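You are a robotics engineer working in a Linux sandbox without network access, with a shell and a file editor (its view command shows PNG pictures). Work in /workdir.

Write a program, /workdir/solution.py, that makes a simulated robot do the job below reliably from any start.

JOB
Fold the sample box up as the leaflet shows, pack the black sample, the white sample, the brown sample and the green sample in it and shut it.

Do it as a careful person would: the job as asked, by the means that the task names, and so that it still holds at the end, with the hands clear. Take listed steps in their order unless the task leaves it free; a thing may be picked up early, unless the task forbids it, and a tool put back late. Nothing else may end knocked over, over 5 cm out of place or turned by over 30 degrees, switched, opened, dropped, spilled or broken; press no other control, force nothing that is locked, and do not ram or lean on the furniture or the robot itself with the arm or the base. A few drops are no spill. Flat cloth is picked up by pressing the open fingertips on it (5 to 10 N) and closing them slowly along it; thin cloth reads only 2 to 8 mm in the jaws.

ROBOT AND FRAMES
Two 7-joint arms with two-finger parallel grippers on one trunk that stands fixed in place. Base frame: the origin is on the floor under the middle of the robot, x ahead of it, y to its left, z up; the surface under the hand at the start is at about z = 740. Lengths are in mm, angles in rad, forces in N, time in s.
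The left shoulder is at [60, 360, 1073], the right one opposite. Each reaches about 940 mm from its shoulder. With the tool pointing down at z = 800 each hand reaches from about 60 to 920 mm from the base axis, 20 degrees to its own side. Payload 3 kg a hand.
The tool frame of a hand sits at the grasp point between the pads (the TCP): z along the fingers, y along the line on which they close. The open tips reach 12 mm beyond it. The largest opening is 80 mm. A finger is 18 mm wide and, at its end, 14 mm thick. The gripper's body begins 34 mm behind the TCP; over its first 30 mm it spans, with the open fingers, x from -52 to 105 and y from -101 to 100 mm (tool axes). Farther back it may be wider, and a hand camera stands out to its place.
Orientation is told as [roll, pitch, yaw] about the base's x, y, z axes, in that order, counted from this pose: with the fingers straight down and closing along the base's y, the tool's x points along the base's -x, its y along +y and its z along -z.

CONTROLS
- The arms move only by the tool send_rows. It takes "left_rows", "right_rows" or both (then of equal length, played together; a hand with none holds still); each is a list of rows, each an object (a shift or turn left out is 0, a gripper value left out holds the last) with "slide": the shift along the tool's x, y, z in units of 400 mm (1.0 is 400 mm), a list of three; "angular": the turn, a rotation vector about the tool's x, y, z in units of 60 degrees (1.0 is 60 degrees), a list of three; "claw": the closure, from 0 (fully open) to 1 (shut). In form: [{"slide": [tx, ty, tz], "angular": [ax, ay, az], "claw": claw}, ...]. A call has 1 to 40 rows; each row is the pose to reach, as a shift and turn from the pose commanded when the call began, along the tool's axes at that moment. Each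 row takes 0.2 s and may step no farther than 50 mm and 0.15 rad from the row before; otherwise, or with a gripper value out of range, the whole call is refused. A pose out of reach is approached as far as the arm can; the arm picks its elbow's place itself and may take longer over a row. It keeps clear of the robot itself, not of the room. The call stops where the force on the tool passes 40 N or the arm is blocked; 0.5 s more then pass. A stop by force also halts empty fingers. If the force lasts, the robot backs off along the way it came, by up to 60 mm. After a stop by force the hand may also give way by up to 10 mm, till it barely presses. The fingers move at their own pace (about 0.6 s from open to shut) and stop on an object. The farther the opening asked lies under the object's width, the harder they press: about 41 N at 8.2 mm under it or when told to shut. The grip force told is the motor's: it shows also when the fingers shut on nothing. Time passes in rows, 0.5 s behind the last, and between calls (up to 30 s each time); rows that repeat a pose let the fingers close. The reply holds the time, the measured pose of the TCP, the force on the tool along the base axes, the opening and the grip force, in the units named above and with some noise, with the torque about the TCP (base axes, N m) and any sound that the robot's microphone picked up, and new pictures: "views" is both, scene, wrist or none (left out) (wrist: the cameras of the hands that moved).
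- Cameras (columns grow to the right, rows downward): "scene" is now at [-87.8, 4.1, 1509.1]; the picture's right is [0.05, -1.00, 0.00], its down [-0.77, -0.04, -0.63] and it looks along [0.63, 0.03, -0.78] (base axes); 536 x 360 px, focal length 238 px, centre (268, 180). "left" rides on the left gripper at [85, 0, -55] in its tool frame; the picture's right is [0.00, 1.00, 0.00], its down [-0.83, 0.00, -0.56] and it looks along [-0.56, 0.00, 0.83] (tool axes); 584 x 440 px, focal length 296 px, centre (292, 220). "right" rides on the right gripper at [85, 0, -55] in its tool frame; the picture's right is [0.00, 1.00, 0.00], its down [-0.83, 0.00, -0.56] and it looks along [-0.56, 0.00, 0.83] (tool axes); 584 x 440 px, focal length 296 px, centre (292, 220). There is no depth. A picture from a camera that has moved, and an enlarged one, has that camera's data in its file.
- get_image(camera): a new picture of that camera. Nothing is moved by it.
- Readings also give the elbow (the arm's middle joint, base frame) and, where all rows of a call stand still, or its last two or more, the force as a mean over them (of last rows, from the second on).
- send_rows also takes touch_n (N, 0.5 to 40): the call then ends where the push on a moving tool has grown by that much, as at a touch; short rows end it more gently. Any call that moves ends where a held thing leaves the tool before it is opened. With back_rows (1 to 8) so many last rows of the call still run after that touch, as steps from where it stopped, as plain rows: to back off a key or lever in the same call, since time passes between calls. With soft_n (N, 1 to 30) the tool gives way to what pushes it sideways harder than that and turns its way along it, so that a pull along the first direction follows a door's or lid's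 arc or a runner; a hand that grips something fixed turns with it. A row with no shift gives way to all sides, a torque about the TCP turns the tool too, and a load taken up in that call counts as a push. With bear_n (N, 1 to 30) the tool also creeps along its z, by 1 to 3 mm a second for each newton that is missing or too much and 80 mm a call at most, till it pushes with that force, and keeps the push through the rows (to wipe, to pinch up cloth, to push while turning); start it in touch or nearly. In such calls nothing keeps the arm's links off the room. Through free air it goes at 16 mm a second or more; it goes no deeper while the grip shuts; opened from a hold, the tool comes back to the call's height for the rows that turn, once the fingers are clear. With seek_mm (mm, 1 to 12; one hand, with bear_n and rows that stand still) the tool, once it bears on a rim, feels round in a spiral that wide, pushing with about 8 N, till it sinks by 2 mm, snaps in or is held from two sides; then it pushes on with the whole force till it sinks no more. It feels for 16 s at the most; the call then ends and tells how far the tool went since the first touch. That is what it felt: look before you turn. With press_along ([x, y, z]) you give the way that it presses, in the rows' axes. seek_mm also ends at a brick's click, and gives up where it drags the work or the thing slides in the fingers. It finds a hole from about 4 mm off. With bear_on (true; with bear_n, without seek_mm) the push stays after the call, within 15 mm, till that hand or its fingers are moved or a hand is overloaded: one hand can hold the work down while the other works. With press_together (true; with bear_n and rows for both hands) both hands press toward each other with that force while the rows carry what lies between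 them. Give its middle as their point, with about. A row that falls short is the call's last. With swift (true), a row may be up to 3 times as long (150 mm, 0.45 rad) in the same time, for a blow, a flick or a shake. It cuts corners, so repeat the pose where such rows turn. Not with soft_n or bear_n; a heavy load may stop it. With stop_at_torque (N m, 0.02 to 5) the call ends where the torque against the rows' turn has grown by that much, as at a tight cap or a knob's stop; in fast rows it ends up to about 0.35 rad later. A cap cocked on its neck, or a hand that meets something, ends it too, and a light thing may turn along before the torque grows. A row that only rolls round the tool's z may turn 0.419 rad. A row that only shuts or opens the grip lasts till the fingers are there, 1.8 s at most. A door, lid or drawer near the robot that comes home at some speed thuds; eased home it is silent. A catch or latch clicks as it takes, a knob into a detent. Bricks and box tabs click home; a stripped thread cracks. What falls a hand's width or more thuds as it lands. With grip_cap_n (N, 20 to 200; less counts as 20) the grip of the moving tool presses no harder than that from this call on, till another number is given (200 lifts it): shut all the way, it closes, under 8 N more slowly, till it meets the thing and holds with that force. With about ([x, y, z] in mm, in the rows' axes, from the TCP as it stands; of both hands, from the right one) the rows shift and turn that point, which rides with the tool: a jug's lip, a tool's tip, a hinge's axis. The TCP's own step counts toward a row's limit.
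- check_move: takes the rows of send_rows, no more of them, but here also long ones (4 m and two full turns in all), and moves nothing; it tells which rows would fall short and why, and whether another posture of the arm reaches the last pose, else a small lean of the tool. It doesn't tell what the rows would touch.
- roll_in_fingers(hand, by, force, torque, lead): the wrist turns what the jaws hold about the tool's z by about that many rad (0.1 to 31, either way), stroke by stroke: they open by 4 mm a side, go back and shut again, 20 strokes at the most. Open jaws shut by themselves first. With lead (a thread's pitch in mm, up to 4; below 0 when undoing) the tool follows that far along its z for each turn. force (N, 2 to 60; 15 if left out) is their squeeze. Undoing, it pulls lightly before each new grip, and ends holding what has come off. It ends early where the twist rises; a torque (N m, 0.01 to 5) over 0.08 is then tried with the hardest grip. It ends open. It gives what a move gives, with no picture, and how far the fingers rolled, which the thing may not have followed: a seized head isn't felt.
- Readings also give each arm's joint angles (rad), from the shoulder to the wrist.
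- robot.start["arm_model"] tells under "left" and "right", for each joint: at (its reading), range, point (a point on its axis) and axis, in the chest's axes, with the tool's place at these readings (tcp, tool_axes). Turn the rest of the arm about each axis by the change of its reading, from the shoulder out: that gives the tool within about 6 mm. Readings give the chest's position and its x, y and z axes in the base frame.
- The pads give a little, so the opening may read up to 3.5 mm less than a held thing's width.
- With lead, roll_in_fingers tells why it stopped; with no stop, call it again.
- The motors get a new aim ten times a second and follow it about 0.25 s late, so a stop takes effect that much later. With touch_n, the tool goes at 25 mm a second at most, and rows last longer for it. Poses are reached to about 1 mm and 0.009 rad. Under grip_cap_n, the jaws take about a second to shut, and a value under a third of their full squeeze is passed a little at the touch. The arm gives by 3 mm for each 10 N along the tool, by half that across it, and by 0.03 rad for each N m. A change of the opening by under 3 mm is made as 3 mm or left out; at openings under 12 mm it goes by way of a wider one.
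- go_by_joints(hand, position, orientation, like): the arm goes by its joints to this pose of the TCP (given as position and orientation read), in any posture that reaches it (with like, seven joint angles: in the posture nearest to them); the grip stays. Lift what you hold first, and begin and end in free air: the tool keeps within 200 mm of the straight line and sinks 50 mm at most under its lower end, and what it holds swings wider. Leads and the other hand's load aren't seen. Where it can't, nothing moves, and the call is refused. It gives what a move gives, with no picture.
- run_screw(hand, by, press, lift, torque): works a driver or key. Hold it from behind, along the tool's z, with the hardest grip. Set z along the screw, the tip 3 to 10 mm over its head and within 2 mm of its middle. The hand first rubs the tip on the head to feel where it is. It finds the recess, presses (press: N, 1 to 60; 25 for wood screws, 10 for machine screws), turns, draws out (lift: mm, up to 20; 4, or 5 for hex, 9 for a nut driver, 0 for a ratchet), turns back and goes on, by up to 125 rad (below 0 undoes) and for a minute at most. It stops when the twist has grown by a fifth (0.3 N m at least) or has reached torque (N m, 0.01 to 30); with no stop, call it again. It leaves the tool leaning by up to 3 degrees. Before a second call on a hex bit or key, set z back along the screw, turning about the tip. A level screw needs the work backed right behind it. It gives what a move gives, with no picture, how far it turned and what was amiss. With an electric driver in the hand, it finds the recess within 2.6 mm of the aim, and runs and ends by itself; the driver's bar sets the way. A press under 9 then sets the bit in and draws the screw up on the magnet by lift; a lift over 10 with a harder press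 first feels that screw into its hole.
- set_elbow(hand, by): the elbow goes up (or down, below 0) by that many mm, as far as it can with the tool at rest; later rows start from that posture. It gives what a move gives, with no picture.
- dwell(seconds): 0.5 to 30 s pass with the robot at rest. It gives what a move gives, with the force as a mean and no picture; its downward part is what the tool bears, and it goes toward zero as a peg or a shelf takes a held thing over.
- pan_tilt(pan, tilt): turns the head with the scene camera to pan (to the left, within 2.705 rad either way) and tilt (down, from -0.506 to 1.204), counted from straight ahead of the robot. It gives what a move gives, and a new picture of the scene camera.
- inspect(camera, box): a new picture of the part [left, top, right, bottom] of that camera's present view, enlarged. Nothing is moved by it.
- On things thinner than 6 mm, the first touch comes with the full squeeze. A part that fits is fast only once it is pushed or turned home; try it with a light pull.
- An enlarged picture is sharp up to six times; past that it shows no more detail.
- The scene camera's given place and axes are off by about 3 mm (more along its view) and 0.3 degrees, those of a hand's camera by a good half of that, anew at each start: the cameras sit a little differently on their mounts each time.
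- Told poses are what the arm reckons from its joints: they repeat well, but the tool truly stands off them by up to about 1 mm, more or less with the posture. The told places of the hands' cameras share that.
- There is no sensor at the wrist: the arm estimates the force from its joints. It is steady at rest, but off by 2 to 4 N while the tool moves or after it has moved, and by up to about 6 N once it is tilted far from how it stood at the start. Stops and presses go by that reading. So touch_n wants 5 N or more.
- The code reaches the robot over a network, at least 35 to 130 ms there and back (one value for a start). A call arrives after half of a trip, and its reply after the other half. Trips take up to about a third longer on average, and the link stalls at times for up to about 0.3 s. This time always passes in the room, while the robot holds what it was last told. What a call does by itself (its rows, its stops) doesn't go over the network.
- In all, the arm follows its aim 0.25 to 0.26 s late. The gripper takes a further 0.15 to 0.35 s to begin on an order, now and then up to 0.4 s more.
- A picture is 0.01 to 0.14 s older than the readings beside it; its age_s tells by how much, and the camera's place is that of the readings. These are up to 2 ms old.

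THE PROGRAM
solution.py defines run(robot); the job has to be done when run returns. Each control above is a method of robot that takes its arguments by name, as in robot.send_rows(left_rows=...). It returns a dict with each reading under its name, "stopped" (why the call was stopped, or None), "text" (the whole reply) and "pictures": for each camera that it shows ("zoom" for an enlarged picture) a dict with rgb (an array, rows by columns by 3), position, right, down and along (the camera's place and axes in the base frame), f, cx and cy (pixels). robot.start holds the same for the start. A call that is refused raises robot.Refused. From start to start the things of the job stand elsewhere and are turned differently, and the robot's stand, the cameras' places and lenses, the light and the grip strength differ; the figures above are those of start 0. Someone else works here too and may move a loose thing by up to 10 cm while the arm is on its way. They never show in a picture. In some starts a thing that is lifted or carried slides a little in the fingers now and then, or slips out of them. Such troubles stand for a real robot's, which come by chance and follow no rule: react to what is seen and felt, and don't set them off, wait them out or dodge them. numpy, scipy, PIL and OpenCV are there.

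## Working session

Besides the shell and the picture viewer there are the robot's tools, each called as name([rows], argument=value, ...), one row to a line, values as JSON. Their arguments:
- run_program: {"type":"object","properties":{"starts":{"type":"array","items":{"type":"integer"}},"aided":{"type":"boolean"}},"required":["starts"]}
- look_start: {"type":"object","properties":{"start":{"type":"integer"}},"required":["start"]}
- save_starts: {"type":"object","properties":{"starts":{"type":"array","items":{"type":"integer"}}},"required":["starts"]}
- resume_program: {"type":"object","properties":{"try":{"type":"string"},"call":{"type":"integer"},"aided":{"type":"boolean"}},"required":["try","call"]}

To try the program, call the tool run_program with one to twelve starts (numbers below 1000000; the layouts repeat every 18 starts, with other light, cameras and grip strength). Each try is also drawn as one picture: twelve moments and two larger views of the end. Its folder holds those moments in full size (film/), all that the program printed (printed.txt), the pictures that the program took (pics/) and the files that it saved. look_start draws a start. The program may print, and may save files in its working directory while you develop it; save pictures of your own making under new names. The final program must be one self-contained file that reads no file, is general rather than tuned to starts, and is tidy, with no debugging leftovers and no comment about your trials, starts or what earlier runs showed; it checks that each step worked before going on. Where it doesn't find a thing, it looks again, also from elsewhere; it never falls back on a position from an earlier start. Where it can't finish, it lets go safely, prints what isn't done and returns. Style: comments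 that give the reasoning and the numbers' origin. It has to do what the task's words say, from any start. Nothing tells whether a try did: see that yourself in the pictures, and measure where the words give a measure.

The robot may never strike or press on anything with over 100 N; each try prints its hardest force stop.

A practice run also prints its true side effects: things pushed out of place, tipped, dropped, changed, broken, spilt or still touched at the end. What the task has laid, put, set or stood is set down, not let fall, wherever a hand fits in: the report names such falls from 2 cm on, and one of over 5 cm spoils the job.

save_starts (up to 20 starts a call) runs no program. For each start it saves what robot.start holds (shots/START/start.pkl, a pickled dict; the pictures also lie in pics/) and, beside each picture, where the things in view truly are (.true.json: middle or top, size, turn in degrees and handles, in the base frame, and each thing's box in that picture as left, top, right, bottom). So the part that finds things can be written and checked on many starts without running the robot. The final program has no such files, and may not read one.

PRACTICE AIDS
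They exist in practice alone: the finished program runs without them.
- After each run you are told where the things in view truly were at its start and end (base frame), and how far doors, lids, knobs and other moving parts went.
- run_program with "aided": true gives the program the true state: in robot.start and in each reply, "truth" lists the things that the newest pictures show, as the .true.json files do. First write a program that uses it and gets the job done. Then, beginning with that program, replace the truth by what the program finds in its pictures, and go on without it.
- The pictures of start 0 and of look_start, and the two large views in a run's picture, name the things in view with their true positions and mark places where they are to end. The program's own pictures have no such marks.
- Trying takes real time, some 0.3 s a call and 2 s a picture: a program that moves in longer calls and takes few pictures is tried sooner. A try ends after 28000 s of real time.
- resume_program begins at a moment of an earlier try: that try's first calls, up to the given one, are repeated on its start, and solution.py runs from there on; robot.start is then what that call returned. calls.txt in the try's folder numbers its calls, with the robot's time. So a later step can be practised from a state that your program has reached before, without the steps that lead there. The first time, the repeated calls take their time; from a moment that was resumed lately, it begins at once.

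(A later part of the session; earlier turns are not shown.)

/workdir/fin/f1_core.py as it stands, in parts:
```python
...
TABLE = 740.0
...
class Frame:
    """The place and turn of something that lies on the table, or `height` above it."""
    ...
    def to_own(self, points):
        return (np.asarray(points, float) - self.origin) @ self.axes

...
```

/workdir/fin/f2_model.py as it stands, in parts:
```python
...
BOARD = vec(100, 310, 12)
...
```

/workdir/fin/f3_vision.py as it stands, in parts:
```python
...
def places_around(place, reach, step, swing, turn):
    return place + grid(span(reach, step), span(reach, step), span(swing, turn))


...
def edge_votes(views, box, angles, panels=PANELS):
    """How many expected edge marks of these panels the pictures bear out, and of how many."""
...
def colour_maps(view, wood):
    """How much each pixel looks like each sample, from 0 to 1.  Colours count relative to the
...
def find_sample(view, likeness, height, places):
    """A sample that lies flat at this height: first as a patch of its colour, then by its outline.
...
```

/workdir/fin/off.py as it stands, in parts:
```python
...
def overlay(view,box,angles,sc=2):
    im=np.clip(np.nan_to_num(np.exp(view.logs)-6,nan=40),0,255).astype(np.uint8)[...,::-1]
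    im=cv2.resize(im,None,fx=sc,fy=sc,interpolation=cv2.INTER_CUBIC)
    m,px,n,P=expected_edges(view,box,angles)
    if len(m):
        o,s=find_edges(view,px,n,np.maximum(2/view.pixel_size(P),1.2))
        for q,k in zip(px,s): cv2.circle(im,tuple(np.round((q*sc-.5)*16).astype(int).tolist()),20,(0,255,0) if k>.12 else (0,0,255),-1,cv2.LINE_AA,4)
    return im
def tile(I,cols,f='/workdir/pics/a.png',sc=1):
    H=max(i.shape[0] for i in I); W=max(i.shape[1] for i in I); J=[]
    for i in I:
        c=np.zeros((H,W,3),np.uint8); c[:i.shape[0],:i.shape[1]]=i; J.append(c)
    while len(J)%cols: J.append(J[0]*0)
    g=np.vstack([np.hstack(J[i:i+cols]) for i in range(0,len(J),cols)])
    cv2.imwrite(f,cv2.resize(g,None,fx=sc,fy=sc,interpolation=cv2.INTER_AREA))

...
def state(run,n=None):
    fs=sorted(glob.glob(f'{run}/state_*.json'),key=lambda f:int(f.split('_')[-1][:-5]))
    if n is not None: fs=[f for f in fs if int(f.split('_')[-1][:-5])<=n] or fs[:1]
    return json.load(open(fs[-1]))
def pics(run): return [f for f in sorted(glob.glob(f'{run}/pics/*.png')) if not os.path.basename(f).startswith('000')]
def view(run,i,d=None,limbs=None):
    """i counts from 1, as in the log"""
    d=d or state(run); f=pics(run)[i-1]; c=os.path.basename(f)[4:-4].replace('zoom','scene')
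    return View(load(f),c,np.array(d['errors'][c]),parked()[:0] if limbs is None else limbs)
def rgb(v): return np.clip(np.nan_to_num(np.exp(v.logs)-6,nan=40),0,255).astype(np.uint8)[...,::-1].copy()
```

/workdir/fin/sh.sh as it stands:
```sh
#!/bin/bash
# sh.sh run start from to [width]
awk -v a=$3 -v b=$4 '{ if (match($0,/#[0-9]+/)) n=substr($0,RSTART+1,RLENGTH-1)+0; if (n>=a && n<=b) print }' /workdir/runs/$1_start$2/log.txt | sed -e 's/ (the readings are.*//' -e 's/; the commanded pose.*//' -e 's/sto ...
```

```bash
cd /workdir/fin; ./sh.sh 065 27 177 330 170
```

```text
STEP #178 t=350 front wall [right, left] room 21
  #179 356 21  L(-55.3,39.4,90.8) F(-0,-0,-0) w0.0 R(22.7,-209.7,91.2) F(-1,1,-1) w31.9  
 LOOK #182 p55 share (0.79) (448.9,42.0,-65.4) err (0.9,-1.0,0.6) ls 84/84, lfe 85/84, lbe 88/88, rs 85/85, rfe 88/87, rbe 88/89
  #183 358 2  L(-55.3,39.6,62.1) F(-1,1,0) w0.0  
  #184 360 9 {touch_n: 12} L(-55.3,39.5,20.5) F(-1,1,1) w0.0  
  #185 362 7  L(-55.2,39.6,16.3) F(-3,1,9) w0.0  
  #186 364 7 {bear_n: 28, bear_on: True} L(-54.9,39.6,15.9) F(-10,1,29) w0.0  
  #187 366 3  R(22.4,-182.3,62.8) F(-1,2,-0) w31.9  
  #188 368 9 {touch_n: 12} R(22.7,-183.4,19.3) F(2,3,0) w31.9  
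  #189 370 6  R(23.1,-183.0,15.5) F(1,1,7) w31.9  
  #190 372 6  R(23.0,-211.5,14.7) F(1,0,-2) w31.9  
  #191 373 1  R(23.0,-208.1,14.2) F(-1,2,1) w31.9  
  #192 374 1  R(23.1,-205.1,13.0) F(0,2,0) w31.9  
  #193 375 3  R(22.9,-201.5,13.4) F(-0,-1,1) w31.5  
  #194 376 2  R(23.1,-201.2,13.4) F(-1,-3,2) w31.1  
  #195 377 2  R(22.8,-200.8,13.3) F(1,-5,3) w30.9  
  #196 380 12 {touch_n: 16} R(23.1,-183.7,63.9) F(-0,-6,1) w31.1  
  #197 382 9  R(23.5,-208.4,20.9) F(-1,1,2) w31.9  
  #198 390 35 {touch_n: 16} R(23.0,-92.3,63.5) F(0,-1,5) w31.9  
  #199 392 9 {touch_n: 16} R(23.2,-77.8,64.2) F(1,-3,5) w32.1 STOP row 7 (right hand): changed by as much as was asked
PRINT #199 Trouble with the front wall: the right hand met something on its way
  #200 394 4  L(-54.8,38.8,27.4) F(-0,2,1) w0.0  
  #201 395 4  L(-55.2,38.8,90.6) F(-1,0,1) w0.0  
  #202 396 2  R(23.5,-76.3,88.8) F(0,0,2) w31.9  
  #203 401 20  L(-490.9,170.6,191.0) F(-1,-0,0) w0.0 R(527.4,-294.1,189.1) F(-0,1,-1) w0.0  
  #204 405 go_by  {hand: right} L(-491.2,170.8,190.9) F(-1,1,0) w0.0 R(527.1,-294.5,190.9) F(1,-1,1) w0.0  
 LOOK #207 p58 share (0.20,0.83) (508.0,70.4,-64.8) err (-1.0,-0.6,0.2) fw 48/0, wt 7/-0, ls 84/83, lfe 85/84, lbe 88/88, rs 85/85, rfe 88/87, rbe 88/89
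 AROUND p60 leaflet (752,538,-101) (749,543,-101) board (659,-136,-116) edge (296,100,0) samples bl(561,-91,-111) wh(631,-122,-119) br(703,-156,-116) gr(771,-185,-107) (2
STEP #210 t=405 front wall [right, left] room 20
  #211 413 20  L(-54.9,40.6,90.3) F(-0,1,1) w0.0 R(24.3,-209.4,86.2) F(0,0,-0) w31.9  
 LOOK #214 p63 share (0.65) (509.1,70.9,-64.0) err (0.1,-0.1,1.0) fw 48/47, wt 7/34, ls 84/83, lfe 85/84, lbe 88/88, rs 85/85, rfe 88/87, rbe 88/88
  #215 414 2  L(-54.9,40.0,62.4) F(1,1,1) w0.0  
  #216 417 9 {touch_n: 12} L(-54.9,40.3,19.9) F(1,-0,1) w0.0  
  #217 418 6  L(-54.8,40.4,16.1) F(-2,-1,9) w0.0  
  #218 420 7 {bear_n: 28, bear_on: True} L(-54.6,40.4,15.8) F(-8,-2,28) w0.0  
  #219 422 2  R(24.7,-210.8,58.2) F(2,1,0) w31.9  
  #220 424 9 {touch_n: 12} R(24.2,-210.5,19.6) F(2,-1,7) w31.9  
  #221 432 35 {touch_n: 16} R(24.1,-94.8,58.8) F(2,-1,3) w31.7  
  #222 434 9 {touch_n: 16} R(24.3,-78.3,45.9) F(2,1,11) w32.8  
  #223 436 4 {touch_n: 16} R(24.7,-76.6,38.8) F(1,2,14) w28.8  
  #224 437 3 {touch_n: 16} R(24.4,-72.4,35.5) F(2,3,9) w32.3  
  #225 439 5 {touch_n: 16} R(24.8,-64.8,32.1) F(-0,2,4) w37.8  
  #226 440 4 {touch_n: 16} R(25.0,-66.7,27.3) F(0,3,4) w33.0  
  #227 441 3 {touch_n: 16} R(25.0,-68.1,24.4) F(2,5,5) w29.4  
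  #228 443 3 {touch_n: 16} R(25.4,-70.2,22.9) F(1,5,5) w26.0  
  #229 445 4  L(-54.4,39.0,28.1) F(1,-1,0) w0.0  
  #230 446 3  L(-54.9,40.5,16.9) F(0,-1,0) w0.0  
  #231 448 2 {grip_cap_n: 200} R(24.9,-73.9,21.6) F(1,0,2) w12.8  
  #232 449 2 {grip_cap_n: 200} R(25.1,-79.8,19.3) F(-0,4,1) w10.5  
  #233 451 2 {grip_cap_n: 200} R(25.0,-80.3,19.8) F(-0,1,0) w9.4  
  #234 453 2 {grip_cap_n: 200} R(24.7,-79.7,20.1) F(1,1,-1) w9.2  
  #235 454 2 {grip_cap_n: 200} R(24.2,-78.5,20.5) F(2,1,3) w9.2  heard: click, click
  #236 455 2 {grip_cap_n: 200} R(24.3,-77.6,21.4) F(1,-1,5) w9.9  
  #237 456 2 {grip_cap_n: 200} R(24.2,-78.4,20.1) F(-0,0,2) w9.2  
  #238 457 2 {grip_cap_n: 200} R(24.6,-79.7,19.4) F(-1,1,-0) w9.2  
  #239 459 4  R(24.7,-80.0,19.6) F(1,-0,-1) w30.2  
  #240 461 5  R(24.3,-79.4,106.0) F(1,2,1) w30.2  
 LOOK #242 p65 share (0.84) (506.2,69.1,-63.8) err (0.2,-1.9,0.2) fw 91/89, wt 80/80, iw 99/99, ls 88/89, lfe 90/90, lbe 88/88, rs 83/89, rfe 90/90, rbe 88/88
  #243 463 4  L(-55.3,43.6,90.6) F(0,1,1) w0.0  
  #244 467 19  L(-487.8,119.2,189.5) F(1,1,1) w0.0 R(517.6,-373.5,189.5) F(0,2,-0) w0.0  
  #245 471 go_by  {hand: right} L(-488.0,119.2,189.5) F(0,1,0) w0.0 R(517.4,-372.3,190.0) F(0,0,0) w0.0  
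 LOOK #246 p66 share (0.83) (506.1,69.1,-63.7) err (0.1,-1.9,0.3) fw 91/89, wt 80/80, iw 99/99, ls 88/89, lfe 90/90, lbe 88/88, rs 83/89, rfe 90/90, rbe 88/88
 AROUND p68 leaflet (754,538,-101) (749,543,-101) board (659,-136,-116) edge (296,100,0) samples bl(561,-91,-111) wh(631,-122,-119) br(703,-156,-116) gr(771,-185,-109) (2
DRAG #249 left (-102,10,32) (506,69,-64) -> (446,39,-70)
  #250 477 14  L(-102.2,9.6,89.8) F(-0,1,1) w30.0  
 LOOK #252 p70 share (0.82) (506.0,69.8,-63.8) err (-0.0,-1.2,0.2) fw 91/89, wt 80/80, iw 99/99, ls 88/89, lfe 90/90, lbe 88/88, rs 83/89, rfe 90/90, rbe 88/88
  #253 479 2  L(-102.4,10.4,62.0) F(0,0,1) w30.0  
  #254 480 6 {touch_n: 12} L(-102.6,10.2,31.8) F(-1,-1,1) w30.0  
  #255 483 3 {grip_cap_n: 20} L(-101.8,10.0,32.5) F(-1,-1,1) w2.9  
  #256 486 10  L(-99.4,-46.3,32.2) F(-2,-0,1) w2.9  
  #257 488 3 {grip_cap_n: 200} L(-102.1,10.4,32.2) F(-0,-1,1) w30.0  
  #258 489 3  L(-101.1,9.9,90.0) F(1,0,0) w30.0  
  #259 493 14  L(-505.9,134.9,190.0) F(-0,1,0) w0.0  
  #260 494 go_by  {hand: left} L(-505.0,137.2,189.9) F(-1,1,1) w0.0 R(545.9,-250.8,190.1) F(1,2,-0) w0.0  
 LOOK #261 p71 share (0.91) (449.3,39.2,-68.2) err (-0.7,-1.8,-0.2) fw 91/89, wt 80/80, iw 99/99, ls 89/89, lfe 90/90, lbe 88/88, rs 87/89, rfe 90/90, rbe 88/88
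STEP #262 t=494 flap [left, right] room 19
  #263 500 26  L(-48.2,303.4,89.9) F(-1,1,1) w0.0 R(59.7,169.0,88.1) F(0,2,1) w0.0  
 LOOK #266 p74 share (0.90) (450.1,39.5,-68.3) err (0.1,-1.5,-0.3) fw 91/89, wt 80/80, iw 99/99, ls 89/90, lfe 90/90, lbe 88/88, rs 87/89, rfe 90/90, rbe 88/88
  #267 502 2  R(60.4,169.4,60.6) F(-1,1,-0) w0.0  
  #268 505 9 {touch_n: 12} R(59.5,168.4,18.3) F(-0,0,1) w0.0  
  #269 506 5  R(59.6,168.9,17.3) F(0,-3,9) w0.0  
  #270 508 7 {bear_n: 28, bear_on: True} R(59.2,170.1,17.3) F(5,-9,27) w0.0  
  #271 509 2  L(-49.1,303.5,62.5) F(-1,0,2) w0.0  
  #272 512 9 {touch_n: 12} L(-49.0,304.0,19.6) F(-1,-0,1) w0.0  
  #273 514 6  L(-48.9,303.5,15.3) F(-2,-3,4) w0.0  
  #274 516 6  L(-49.2,331.4,14.4) F(-0,-1,2) w0.0  
  #275 516 1  L(-48.5,328.6,13.3) F(-0,-0,2) w0.0  
  #276 517 1  L(-48.8,327.3,13.5) F(1,3,1) w0.0  
  #277 518 3  L(-50.3,325.9,14.2) F(-1,9,1) w0.0  
  #278 520 2  L(-50.4,325.6,14.6) F(-1,10,2) w0.0  
  #279 522 7  L(-51.8,316.5,35.8) F(-1,9,1) w0.0  
  #280 523 5  L(-49.2,328.9,15.5) F(-0,0,0) w0.0  
  #281 529 24  L(-47.9,263.4,23.5) F(3,3,4) w0.0  
  #282 530 1  L(-49.0,263.9,21.0) F(3,-1,4) w0.0  
  #283 550 dwell  {seconds: 20} L(-49.8,264.5,20.7) F(2,-0,4) w0.0 R(58.1,169.9,17.1) F(4,-7,28) w0.0  
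  #284 553 11  L(-48.5,323.7,72.7) F(-0,1,0) w0.0  
  #285 555 1  L(-48.9,349.2,90.5) F(-0,-1,1) w0.0  
 LOOK #287 p76 share (0.87) (450.6,37.8,-67.2) err (0.6,-1.2,-0.2) fw 91/89, wt 80/80, iw 99/99, flap 99/101, ls 89/90, lfe 90/90, lbe 88/88, rs 87/89, rfe 90/90, rbe 88/
  #288 557 4  R(59.0,168.4,25.3) F(0,1,-0) w0.0  
  #289 558 4  R(58.4,167.9,90.0) F(1,1,0) w0.0  
  #290 565 26  L(-499.9,155.7,189.6) F(0,0,-0) w0.0 R(531.8,-278.5,189.4) F(0,1,2) w0.0  
 LOOK #291 p77 share (0.87) (449.8,37.5,-67.3) err (-0.2,-1.5,-0.3) fw 91/89, wt 80/80, iw 99/99, flap 99/101, ls 89/90, lfe 90/90, lbe 88/88, rs 87/89, rfe 90/90, rbe 88
 AROUND p79 leaflet (754,538,-101) (749,543,-101) board (659,-140,-112) edge (296,100,0) samples bl(561,-94,-108) wh(631,-125,-118) br(703,-158,-116) gr(771,-187,-106) (1
STEP #294 t=565 right wing [right, left] room 25
  #295 573 24  L(-72.5,237.7,90.8) F(1,0,1) w0.0 R(126.4,184.4,90.4) F(1,2,-1) w0.0  
 LOOK #298 p82 share (0.86) (450.0,37.5,-67.2) err (-0.0,-1.5,-0.2) fw 91/89, wt 80/80, iw 99/99, flap 99/101, ls 89/90, lfe 90/90, lbe 88/88, rs 87/89, rfe 90/90, rbe 88
  #299 575 2  L(-72.9,237.7,62.7) F(0,1,1) w0.0  
  #300 578 9 {touch_n: 12} L(-71.9,237.9,20.4) F(-1,1,1) w0.0  
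  #301 580 7  L(-72.6,237.8,16.1) F(-2,-1,8) w0.0  
  #302 582 7 {bear_n: 28, bear_on: True} L(-72.3,237.9,15.8) F(-9,-6,26) w0.0  
  #303 583 2  R(125.9,184.5,63.1) F(0,4,1) w0.0  
  #304 585 9 {touch_n: 12} R(126.9,184.6,20.2) F(2,0,0) w0.0  
  #305 588 6  R(126.5,184.2,14.5) F(2,-2,4) w0.0  
  #306 590 6  R(154.4,184.3,13.1) F(2,2,1) w0.0  
  #307 590 1  R(151.3,184.3,12.3) F(1,1,1) w0.0  
  #308 591 1  R(148.5,184.3,12.5) F(1,0,1) w0.0  
  #309 592 3  R(144.2,184.1,12.2) F(3,1,0) w0.0  
  #310 594 2  R(143.9,184.2,12.2) F(6,1,2) w0.0  
  #311 595 2  R(143.7,184.1,12.2) F(8,-1,2) w0.0  
  #312 596 2  R(143.6,184.1,12.2) F(9,-1,3) w0.0  
  #313 598 7  R(140.5,183.5,30.9) F(15,-0,-2) w0.0  
  #314 599 5  R(149.3,184.0,14.5) F(2,3,-0) w0.0  
  #315 604 18  R(104.5,184.0,38.9) F(1,1,-1) w0.0  
  #316 604 1  R(105.1,185.5,39.5) F(1,-1,-1) w0.0  
  #317 609 dwell  {seconds: 4} L(-71.8,238.8,15.9) F(-8,-4,28) w0.0 R(105.0,185.1,39.0) F(0,-1,-1) w0.0  
  #318 612 11  R(144.1,183.6,72.0) F(2,1,-1) w0.0  
  #319 613 2  R(94.9,183.9,90.4) F(0,3,-0) w0.0  
 LOOK #321 p84 share (0.87) (450.2,38.4,-67.6) err (-0.8,-1.6,0.4) fw 91/89, wt 80/80, iw 99/99, flap 99/101, ls 89/90, lfe 90/90, lbe 88/88, rs 87/89, rfe 90/90, rbe 88/
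  #322 615 3  R(123.6,184.2,61.9) F(1,2,0) w0.0  
  #323 618 9 {touch_n: 12} R(123.7,184.0,18.9) F(1,2,-0) w0.0  
  #324 619 6  R(123.8,184.3,14.8) F(1,-1,2) w0.0  
  #325 621 6  R(151.5,184.4,13.3) F(-0,1,-1) w0.0  
  #326 622 1  R(148.9,184.1,12.3) F(2,1,-2) w0.0  
  #327 623 1  R(146.1,184.2,13.0) F(3,1,0) w0.0  
  #328 624 3  R(143.7,184.2,12.7) F(5,1,0) w0.0  
  #329 625 2  R(143.5,184.2,13.0) F(8,3,0) w0.0  
  #330 626 2  R(143.4,184.2,12.7) F(9,1,1) w0.0  
```

```bash
cd /workdir/fin; cat off.py; grep -nE "LOOK|PRINT|STEP" ../runs/065_start18/log.txt | tail -22 | cut -c1-260; ls ../runs/065_start18/pics | tail -60 | tr '\n' ' '
```

```text
import json,glob,time,sys,os
src=''.join(open('/workdir/fin/'+f).read() for f in sorted(os.listdir('/workdir/fin')) if f[0]=='f' and f[1].isdigit() and f.endswith('.py'))
exec(compile(src,'sol','exec'))
np.set_printoptions(precision=1,suppress=True,linewidth=170)
def load(f):
    p=json.load(open(f.replace('.png','.json'))); p['rgb']=cv2.imread(f)[...,::-1].copy(); return p
def overlay(view,box,angles,sc=2):
    im=np.clip(np.nan_to_num(np.exp(view.logs)-6,nan=40),0,255).astype(np.uint8)[...,::-1]
    im=cv2.resize(im,None,fx=sc,fy=sc,interpolation=cv2.INTER_CUBIC)
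    m,px,n,P=expected_edges(view,box,angles)
    if len(m):
        o,s=find_edges(view,px,n,np.maximum(2/view.pixel_size(P),1.2))
        for q,k in zip(px,s): cv2.circle(im,tuple(np.round((q*sc-.5)*16).astype(int).tolist()),20,(0,255,0) if k>.12 else (0,0,255),-1,cv2.LINE_AA,4)
    return im
def tile(I,cols,f='/workdir/pics/a.png',sc=1):
    H=max(i.shape[0] for i in I); W=max(i.shape[1] for i in I); J=[]
    for i in I:
        c=np.zeros((H,W,3),np.uint8); c[:i.shape[0],:i.shape[1]]=i; J.append(c)
    while len(J)%cols: J.append(J[0]*0)
    g=np.vstack([np.hstack(J[i:i+cols]) for i in range(0,len(J),cols)])
    cv2.imwrite(f,cv2.resize(g,None,fx=sc,fy=sc,interpolation=cv2.INTER_AREA))

def parked():
    class A:
        def pose(s,side): return Pose(vec(420,-520*side,930),pointing_down(60*side))
        def opening(s,side): return 0
        def reading(s,side,w): return vec(-5,-542*side,1336)
    return limb_spheres(A())
def state(run,n=None):
    fs=sorted(glob.glob(f'{run}/state_*.json'),key=lambda f:int(f.split('_')[-1][:-5]))
    if n is not None: fs=[f for f in fs if int(f.split('_')[-1][:-5])<=n] or fs[:1]
    return json.load(open(fs[-1]))
def pics(run): return [f for f in sorted(glob.glob(f'{run}/pics/*.png')) if not os.path.basename(f).startswith('000')]
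def view(run,i,d=None,limbs=None):
    """i counts from 1, as in the log"""
    d=d or state(run); f=pics(run)[i-1]; c=os.path.basename(f)[4:-4].replace('zoom','scene')
    return View(load(f),c,np.array(d['errors'][c]),parked()[:0] if limbs is None else limbs)
def rgb(v): return np.clip(np.nan_to_num(np.exp(v.logs)-6,nan=40),0,255).astype(np.uint8)[...,::-1].copy()
526:PRINT #596 Trouble with the lid: it does not stay shut
528: LOOK #598 p146 share (0.91) (445.2,41.8,-91.2) err (0.2,1.8,-0.2) fw 90/89, wt 80/81, iw 99/98, bw 91/0, lid 81/92, flap 101/101, ls 89/90, lfe 90/90, lbe 89/90, lw 90/88, rs 88/89, rfe 90/90, rbe 86/86, rw 90/58 cpu 0.4
530:STEP #600 t=1053 lid ['left', 'right'] room 22 elbows (-31,544,1327) (-34,-551,1321)
532: LOOK #604 p150 share (0.88) (444.6,42.0,-91.2) err (-0.4,2.0,-0.2) fw 90/89, wt 80/81, iw 99/98, bw 91/91, lid 81/92, flap 101/101, ls 89/90, lfe 90/90, lbe 89/90, lw 90/88, rs 88/89, rfe 90/90, rbe 86/90, rw 90/87 cpu 0.2
548: LOOK #621 p152 share (0.88) (444.6,41.6,-91.1) err (-0.4,1.6,-0.1) fw 90/89, wt 80/81, iw 99/98, bw 90/91, lid 74/92, flap 101/101, ls 89/90, lfe 90/90, lbe 89/90, lw 90/88, rs 88/89, rfe 90/90, rbe 86/90, rw 90/87 cpu 0.4
549:PRINT #621 Trouble with the lid: it does not stay shut
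552: LOOK #624 p153 share (0.90) (445.2,42.0,-91.2) err (0.2,2.0,-0.2) fw 90/89, wt 80/81, iw 99/98, bw 91/91, lid 81/92, flap 101/101, ls 89/90, lfe 90/90, lbe 89/90, lw 90/88, rs 88/89, rfe 90/90, rbe 86/90, rw 90/87 cpu 0.3
554:STEP #626 t=1114 lid ['left', 'right'] room 22 elbows (-35,551,1320) (-24,-536,1335)
556: LOOK #630 p157 share (0.88) (444.6,42.1,-91.2) err (-0.4,2.1,-0.2) fw 90/89, wt 80/81, iw 99/98, bw 91/90, lid 81/92, flap 101/101, ls 89/90, lfe 90/90, lbe 89/90, lw 90/88, rs 88/89, rfe 90/90, rbe 86/90, rw 90/87 cpu 0.2
572: LOOK #647 p159 share (0.90) (444.7,41.5,-91.2) err (-0.3,1.5,-0.2) fw 90/89, wt 80/81, iw 99/98, bw 90/90, lid 74/93, flap 101/101, ls 89/90, lfe 90/90, lbe 89/90, lw 90/88, rs 88/89, rfe 90/90, rbe 86/90, rw 90/87 cpu 0.4
573:PRINT #647 Trouble with the lid: it does not stay shut
575: LOOK #649 p160 share (0.89) (445.4,42.0,-91.2) err (0.4,2.0,-0.2) fw 90/89, wt 80/81, iw 99/98, bw 90/90, lid 82/93, flap 101/101, ls 89/90, lfe 90/90, lbe 89/90, lw 90/88, rs 88/89, rfe 90/90, rbe 86/90, rw 90/87 cpu 0.4
577:STEP #651 t=1175 lid ['left', 'right'] room 22 elbows (-37,558,1314) (-31,-547,1325)
579: LOOK #655 p164 share (0.86) (444.7,42.1,-91.2) err (-0.3,2.1,-0.2) fw 90/89, wt 80/81, iw 99/98, bw 90/90, lid 82/93, flap 101/101, ls 89/90, lfe 90/90, lbe 89/90, lw 90/88, rs 88/89, rfe 90/90, rbe 86/90, rw 90/87 cpu 0.2
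595: LOOK #672 p166 share (0.90) (444.8,41.8,-91.1) err (-0.2,1.8,-0.1) fw 90/89, wt 80/81, iw 99/98, bw 90/90, lid 81/93, flap 101/101, ls 89/90, lfe 90/90, lbe 89/90, lw 90/88, rs 88/89, rfe 90/90, rbe 86/90, rw 90/87 cpu 0.4
596:PRINT #672 Trouble with the lid: it does not stay shut
600: LOOK #676 p167 share (0.85) (445.2,42.0,-91.3) err (0.2,2.0,-0.3) fw 90/89, wt 80/81, iw 99/98, bw 90/90, lid 81/93, flap 101/101, ls 89/90, lfe 90/90, lbe 89/90, lw 90/88, rs 88/89, rfe 90/90, rbe 86/90, rw 90/87 cpu 0.3
602:STEP #678 t=1236 lid ['left', 'right'] room 22 elbows (-25,535,1335) (-26,-535,1335)
604: LOOK #682 p171 share (0.86) (444.7,41.9,-91.1) err (-0.3,1.9,-0.1) fw 90/89, wt 80/81, iw 99/98, bw 90/90, lid 81/93, flap 101/101, ls 89/90, lfe 90/90, lbe 89/90, lw 90/88, rs 88/89, rfe 90/90, rbe 86/90, rw 90/87 cpu 0.2
620: LOOK #699 p173 share (0.91) (444.9,41.4,-91.2) err (-0.1,1.4,-0.2) fw 90/89, wt 80/81, iw 99/98, bw 90/90, lid 75/93, flap 101/101, ls 89/90, lfe 90/90, lbe 89/90, lw 90/88, rs 88/89, rfe 90/90, rbe 86/90, rw 90/87 cpu 0.4
621:PRINT #699 Trouble with the lid: it does not stay shut
622:PRINT stopped the lid failed five times
648_zoom.json 648_zoom.png 649_left.json 649_left.png 651_zoom.json 651_zoom.png 652_zoom.json 652_zoom.png 655_zoom.json 655_zoom.png 656_left.json 656_left.png 657_right.json 657_right.png 674_zoom.json 674_zoom.png 675_left.json 675_left.png 678_zoom.json 678_zoom.png 679_zoom.json 679_zoom.png 682_zoom.json 682_zoom.png 683_left.json 683_left.png 684_right.json 684_right.png 701_zoom.json 701_zoom.png 702_left.json 702_left.png 704_zoom.json 704_zoom.png 705_zoom.json 705_zoom.png 708_zoom.json 708_zoom.png 709_left.json 709_left.png 710_right.json 710_right.png 727_zoom.json 727_zoom.png 728_left.json 728_left.png 732_zoom.json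 732_zoom.png 733_zoom.json 733_zoom.png 736_zoom.json 736_zoom.png 737_left.json 737_left.png 738_right.json 738_right.png 755_zoom.json 755_zoom.png 756_left.json 756_left.png 
```

```bash
cd /workdir/fin; grep -nE "LOOK|PRINT|STEP|AROUND" ../runs/065_start27/log.txt | tail -12 | cut -c1-260; ls ../runs/065_start27/pics | tail -24 | tr '\n' ' '; cat ../dev/mont.py
```

```text
431: AROUND p126 leaflet (754,538,-101) (749,543,-101) board (659,-136,-116) edge (296,100,0) samples gr(773,-187,-106) (4) cpu 0.2
432:STEP #499 t=888 green sample ['right'] room 16 elbows (-27,536,1334) (-26,-536,1334)
437:PRINT #505 Trouble with the green sample: the fingers met something beside it
440: LOOK #508 p129 share (0.85) (448.4,37.8,-67.2) err (-0.6,-2.2,-0.2) fw 91/89, wt 80/80, iw 99/98, flap 99/101, ls 89/90, lfe 90/90, lbe 88/88, lw 57/57, rs 87/89, rfe 90/90, rbe 88/88, rw 57/57 cpu 0.1
441: AROUND p131 leaflet (754,538,-101) (749,543,-101) board (659,-136,-116) edge (296,100,0) samples gr(773,-187,-106) (4) cpu 0.2
442:STEP #512 t=904 green sample ['right'] room 15 elbows (-26,536,1334) (-36,-554,1318)
447:PRINT #518 Trouble with the green sample: the fingers met something beside it
451: LOOK #522 p134 share (0.82) (448.4,38.0,-67.1) err (-0.6,-2.0,-0.1) fw 91/89, wt 80/80, iw 99/98, flap 99/101, ls 89/90, lfe 90/90, lbe 88/88, lw 57/57, rs 87/89, rfe 90/90, rbe 88/88, rw 57/57 cpu 0.1
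452: AROUND p136 leaflet (752,538,-101) (749,543,-101) board (659,-136,-116) edge (296,100,0) samples gr(773,-187,-106) (4) cpu 0.2
453:STEP #526 t=920 green sample ['right'] room 15 elbows (-27,537,1334) (-25,-535,1336)
458:PRINT #532 Trouble with the green sample: the fingers met something beside it
459:PRINT stopped the green sample failed five times
552_zoom.json 552_zoom.png 554_zoom.json 554_zoom.png 559_zoom.json 559_zoom.png 560_zoom.json 560_zoom.png 561_zoom.json 561_zoom.png 565_zoom.json 565_zoom.png 567_zoom.json 567_zoom.png 573_zoom.json 573_zoom.png 574_zoom.json 574_zoom.png 575_zoom.json 575_zoom.png 579_zoom.json 579_zoom.png 581_zoom.json 581_zoom.png import sys,cv2,numpy as np,glob,os
# usage: mont.py rundir cols scale idx...
d=sys.argv[1]; cols=int(sys.argv[2]); sc=float(sys.argv[3])
if not os.path.isdir(d): d=sorted(glob.glob('/workdir/runs/%s*'%d))[-1] if d!='last' else sorted(glob.glob('/workdir/runs/*'))[-1]
fs=sorted(f for f in glob.glob(d+'/pics/*.png') if not os.path.basename(f).startswith('000'))
if len(sys.argv)>4:
    sel=[]
    for a in sys.argv[4:]:
        if ':' in a:
            i,j=a.split(':'); sel+=fs[int(i or 0):int(j) if j else None]
        else: sel.append(fs[int(a)])
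    fs=sel
I=[]
for f in fs:
    im=cv2.imread(f); c=np.zeros((440,584,3),np.uint8); c[:im.shape[0],:im.shape[1]]=im[:440,:584]
    cv2.putText(c,os.path.basename(f)[:-4],(5,18),0,0.6,(0,255,255),2); I.append(c)
if all(cv2.imread(f).shape[0]==360 for f in fs): I=[c[:360,:536] for c in I]
while len(I)%cols: I.append(np.zeros_like(I[0]))
g=np.vstack([np.hstack(I[i:i+cols]) for i in range(0,len(I),cols)])
cv2.imwrite('/workdir/pics/a.png',cv2.resize(g,None,fx=sc,fy=sc,interpolation=cv2.INTER_AREA if sc<1 else cv2.INTER_CUBIC))
print(d,len(fs))
```

```bash
cd /workdir/fin; cat > /tmp/a.py <<'E'
import sys; sys.path.insert(0,'/workdir/fin')
from off import *
I=[]
run='/workdir/runs/065_start18'; d=state(run); box=Frame(444.9,41.4,-91.2)
A=dict(d['angles']); A.update({"back wall": 90, "lid": 90, "left wing": 90, "right wing": 90})
for i in (172,173):
    v=view(run,i,d); I.append(overlay(v,box,A,1))
run='/workdir/runs/065_start27'; d=state(run)
n=len(pics(run))
for i in (n-1,n):
    v=view(run,i,d); I.append(rgb(v))
tile(I,2,sc=1.4)
E
python3 /tmp/a.py
```

```text
(no output)
```

View /workdir/pics/a.png

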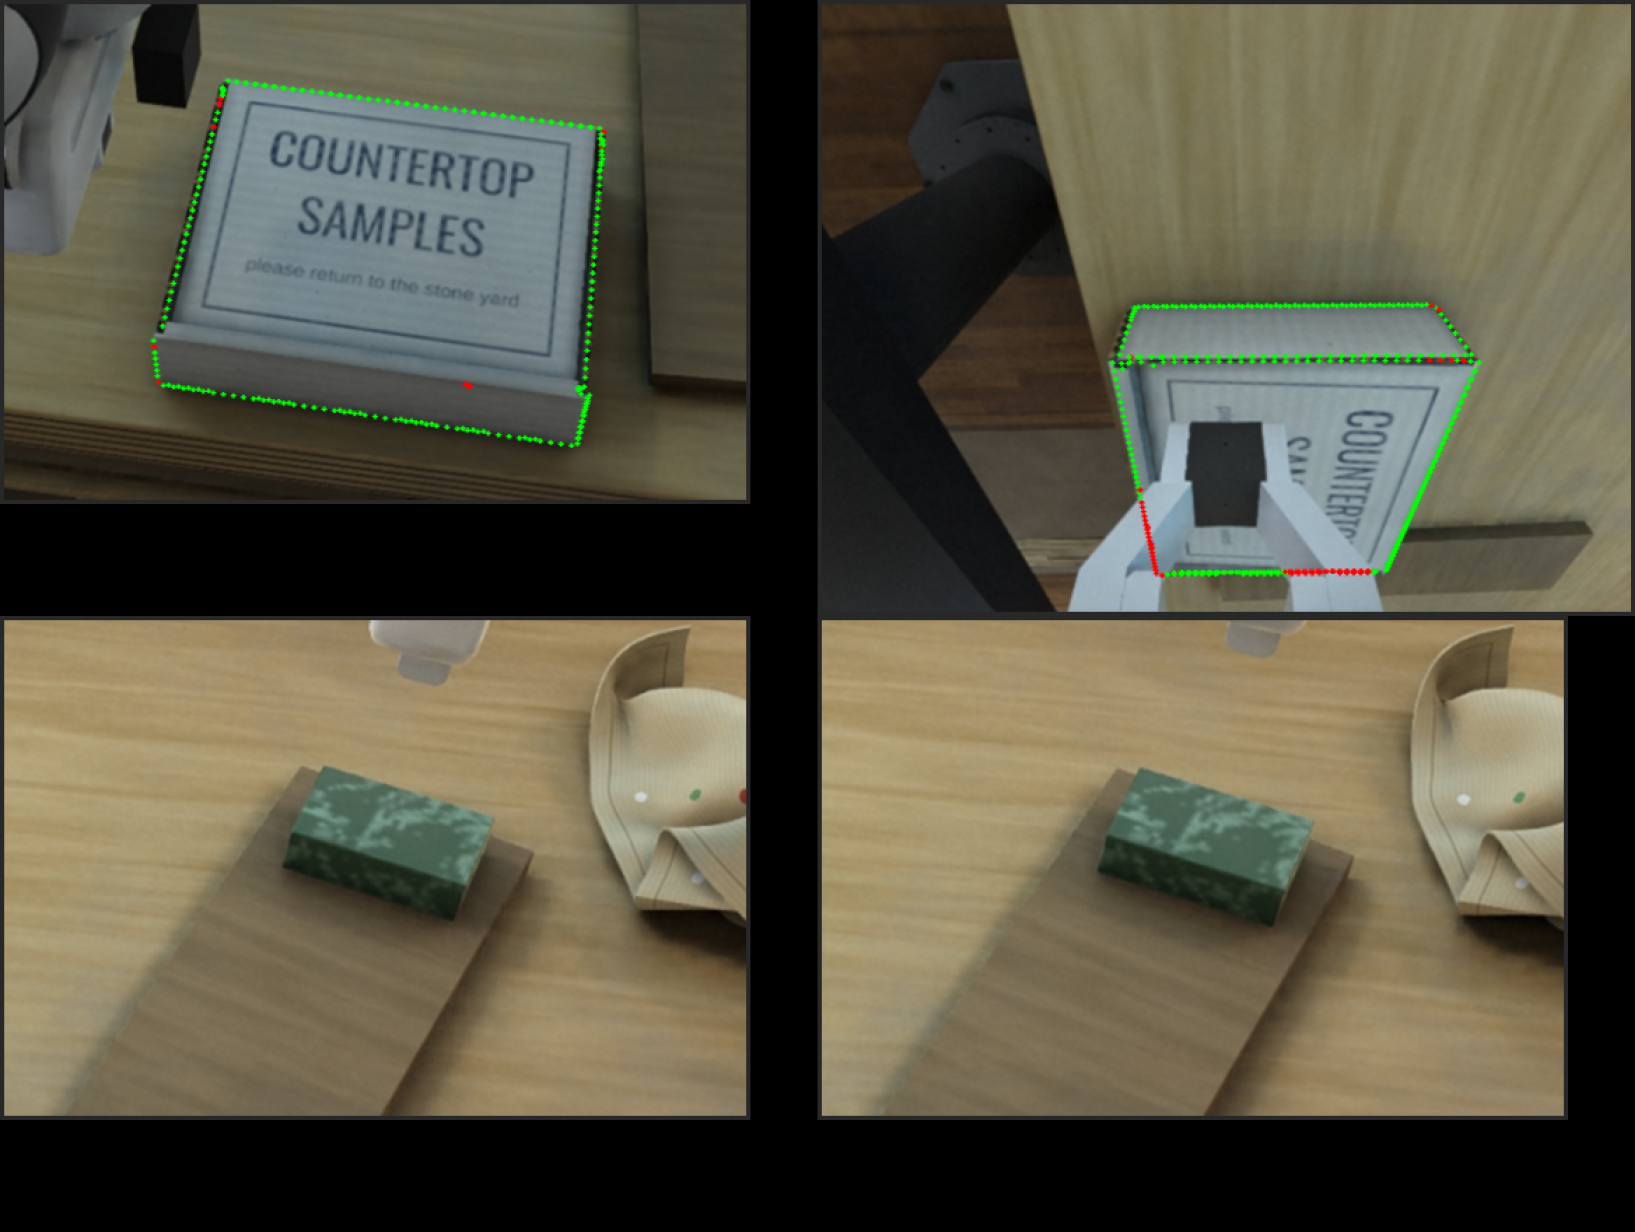

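```bash
cd /workdir/fin; cat > /tmp/a.py <<'E'
import sys; sys.path.insert(0,'/workdir/fin')
from off import *
run='/workdir/runs/065_start27'; d=state(run)
n=len(pics(run))
board=Frame(*d['board']); box=Frame(*d['box']); edge=Frame(*d['edge']); near=Frame(*d['samples']['green'])
print(d['samples'])
for i in (n-3,n-1,n):
    v=view(run,i,d); L=colour_maps(v,np.array(d['wood']))['green']
    places = places_around(near.place, 30, 10, 60, 60)
    middles = np.column_stack([places[:, :2], np.full(len(places), TABLE)])
    on_board = (np.abs(board.to_own(middles)[:, :2]) < BOARD[:2] / 2).all(1)
    for h,t in ((12,on_board),(0,~on_board)):
        if t.any():
            f,s=find_sample(v,L,h,places[t]); print(i,h,f.place,round(s,2),board.to_own(f.origin))
run='/workdir/runs/065_start18'; d=state(run); box=Frame(444.9,41.4,-91.2)
A=dict(d['angles']); A.update({"back wall": 90, "lid": 90, "left wing": 90, "right wing": 90})
V=[view(run,i,d) for i in (172,173)]
for a in range(66,97,3):
    print(a,[edge_votes([v],box,{**A,'lid':a},['lid','flap','left wing','right wing']) for v in V],[edge_votes([v],box,{**A,'lid':a}) for v in V])
E
python3 /tmp/a.py
```

```text
{'green': [772.6589034170025, -187.28942417432205, -106.0, 12.0]}
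135 12 [ 764.7 -183.3 -103. ] 0.34 [ -3.8 115.7  12. ]
135 0 [ 775.2 -186.3 -108. ] 0.36 [ -5.7 126.4   0. ]
137 12 [ 773.2 -187.3 -107. ] 0.63 [ -3.9 125.1  12. ]
137 0 [ 788.7 -190.8   74. ] 0.69 [ -7.6 140.6   0. ]
138 12 [ 773.7 -187.3 -108. ] 0.64 [ -4.2 125.5  12. ]
138 0 [ 789.7 -190.3   75. ] 0.7 [ -8.5 141.2   0. ]
66 [(np.int64(78), np.int64(105)), (np.int64(50), np.int64(79))] [(np.int64(258), np.int64(298)), (np.int64(233), np.int64(300))]
69 [(np.int64(75), np.int64(101)), (np.int64(51), np.int64(92))] [(np.int64(259), np.int64(296)), (np.int64(231), np.int64(307))]
72 [(np.int64(75), np.int64(96)), (np.int64(53), np.int64(91))] [(np.int64(262), np.int64(292)), (np.int64(230), np.int64(301))]
75 [(np.int64(75), np.int64(95)), (np.int64(51), np.int64(86))] [(np.int64(263), np.int64(296)), (np.int64(227), np.int64(294))]
78 [(np.int64(78), np.int64(88)), (np.int64(49), np.int64(85))] [(np.int64(271), np.int64(297)), (np.int64(216), np.int64(282))]
81 [(np.int64(73), np.int64(82)), (np.int64(44), np.int64(94))] [(np.int64(270), np.int64(291)), (np.int64(205), np.int64(288))]
84 [(np.int64(58), np.int64(64)), (np.int64(43), np.int64(90))] [(np.int64(264), np.int64(280)), (np.int64(202), np.int64(287))]
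87 [(np.int64(42), np.int64(43)), (np.int64(48), np.int64(91))] [(np.int64(248), np.int64(257)), (np.int64(255), np.int64(340))]
90 [(np.int64(38), np.int64(39)), (np.int64(57), np.int64(70))] [(np.int64(244), np.int64(255)), (np.int64(294), np.int64(362))]
93 [(np.int64(38), np.int64(38)), (np.int64(51), np.int64(51))] [(np.int64(244), np.int64(254)), (np.int64(264), np.int64(319))]
96 [(np.int64(39), np.int64(39)), (np.int64(49), np.int64(52))] [(np.int64(245), np.int64(255)), (np.int64(287), np.int64(363))]
```

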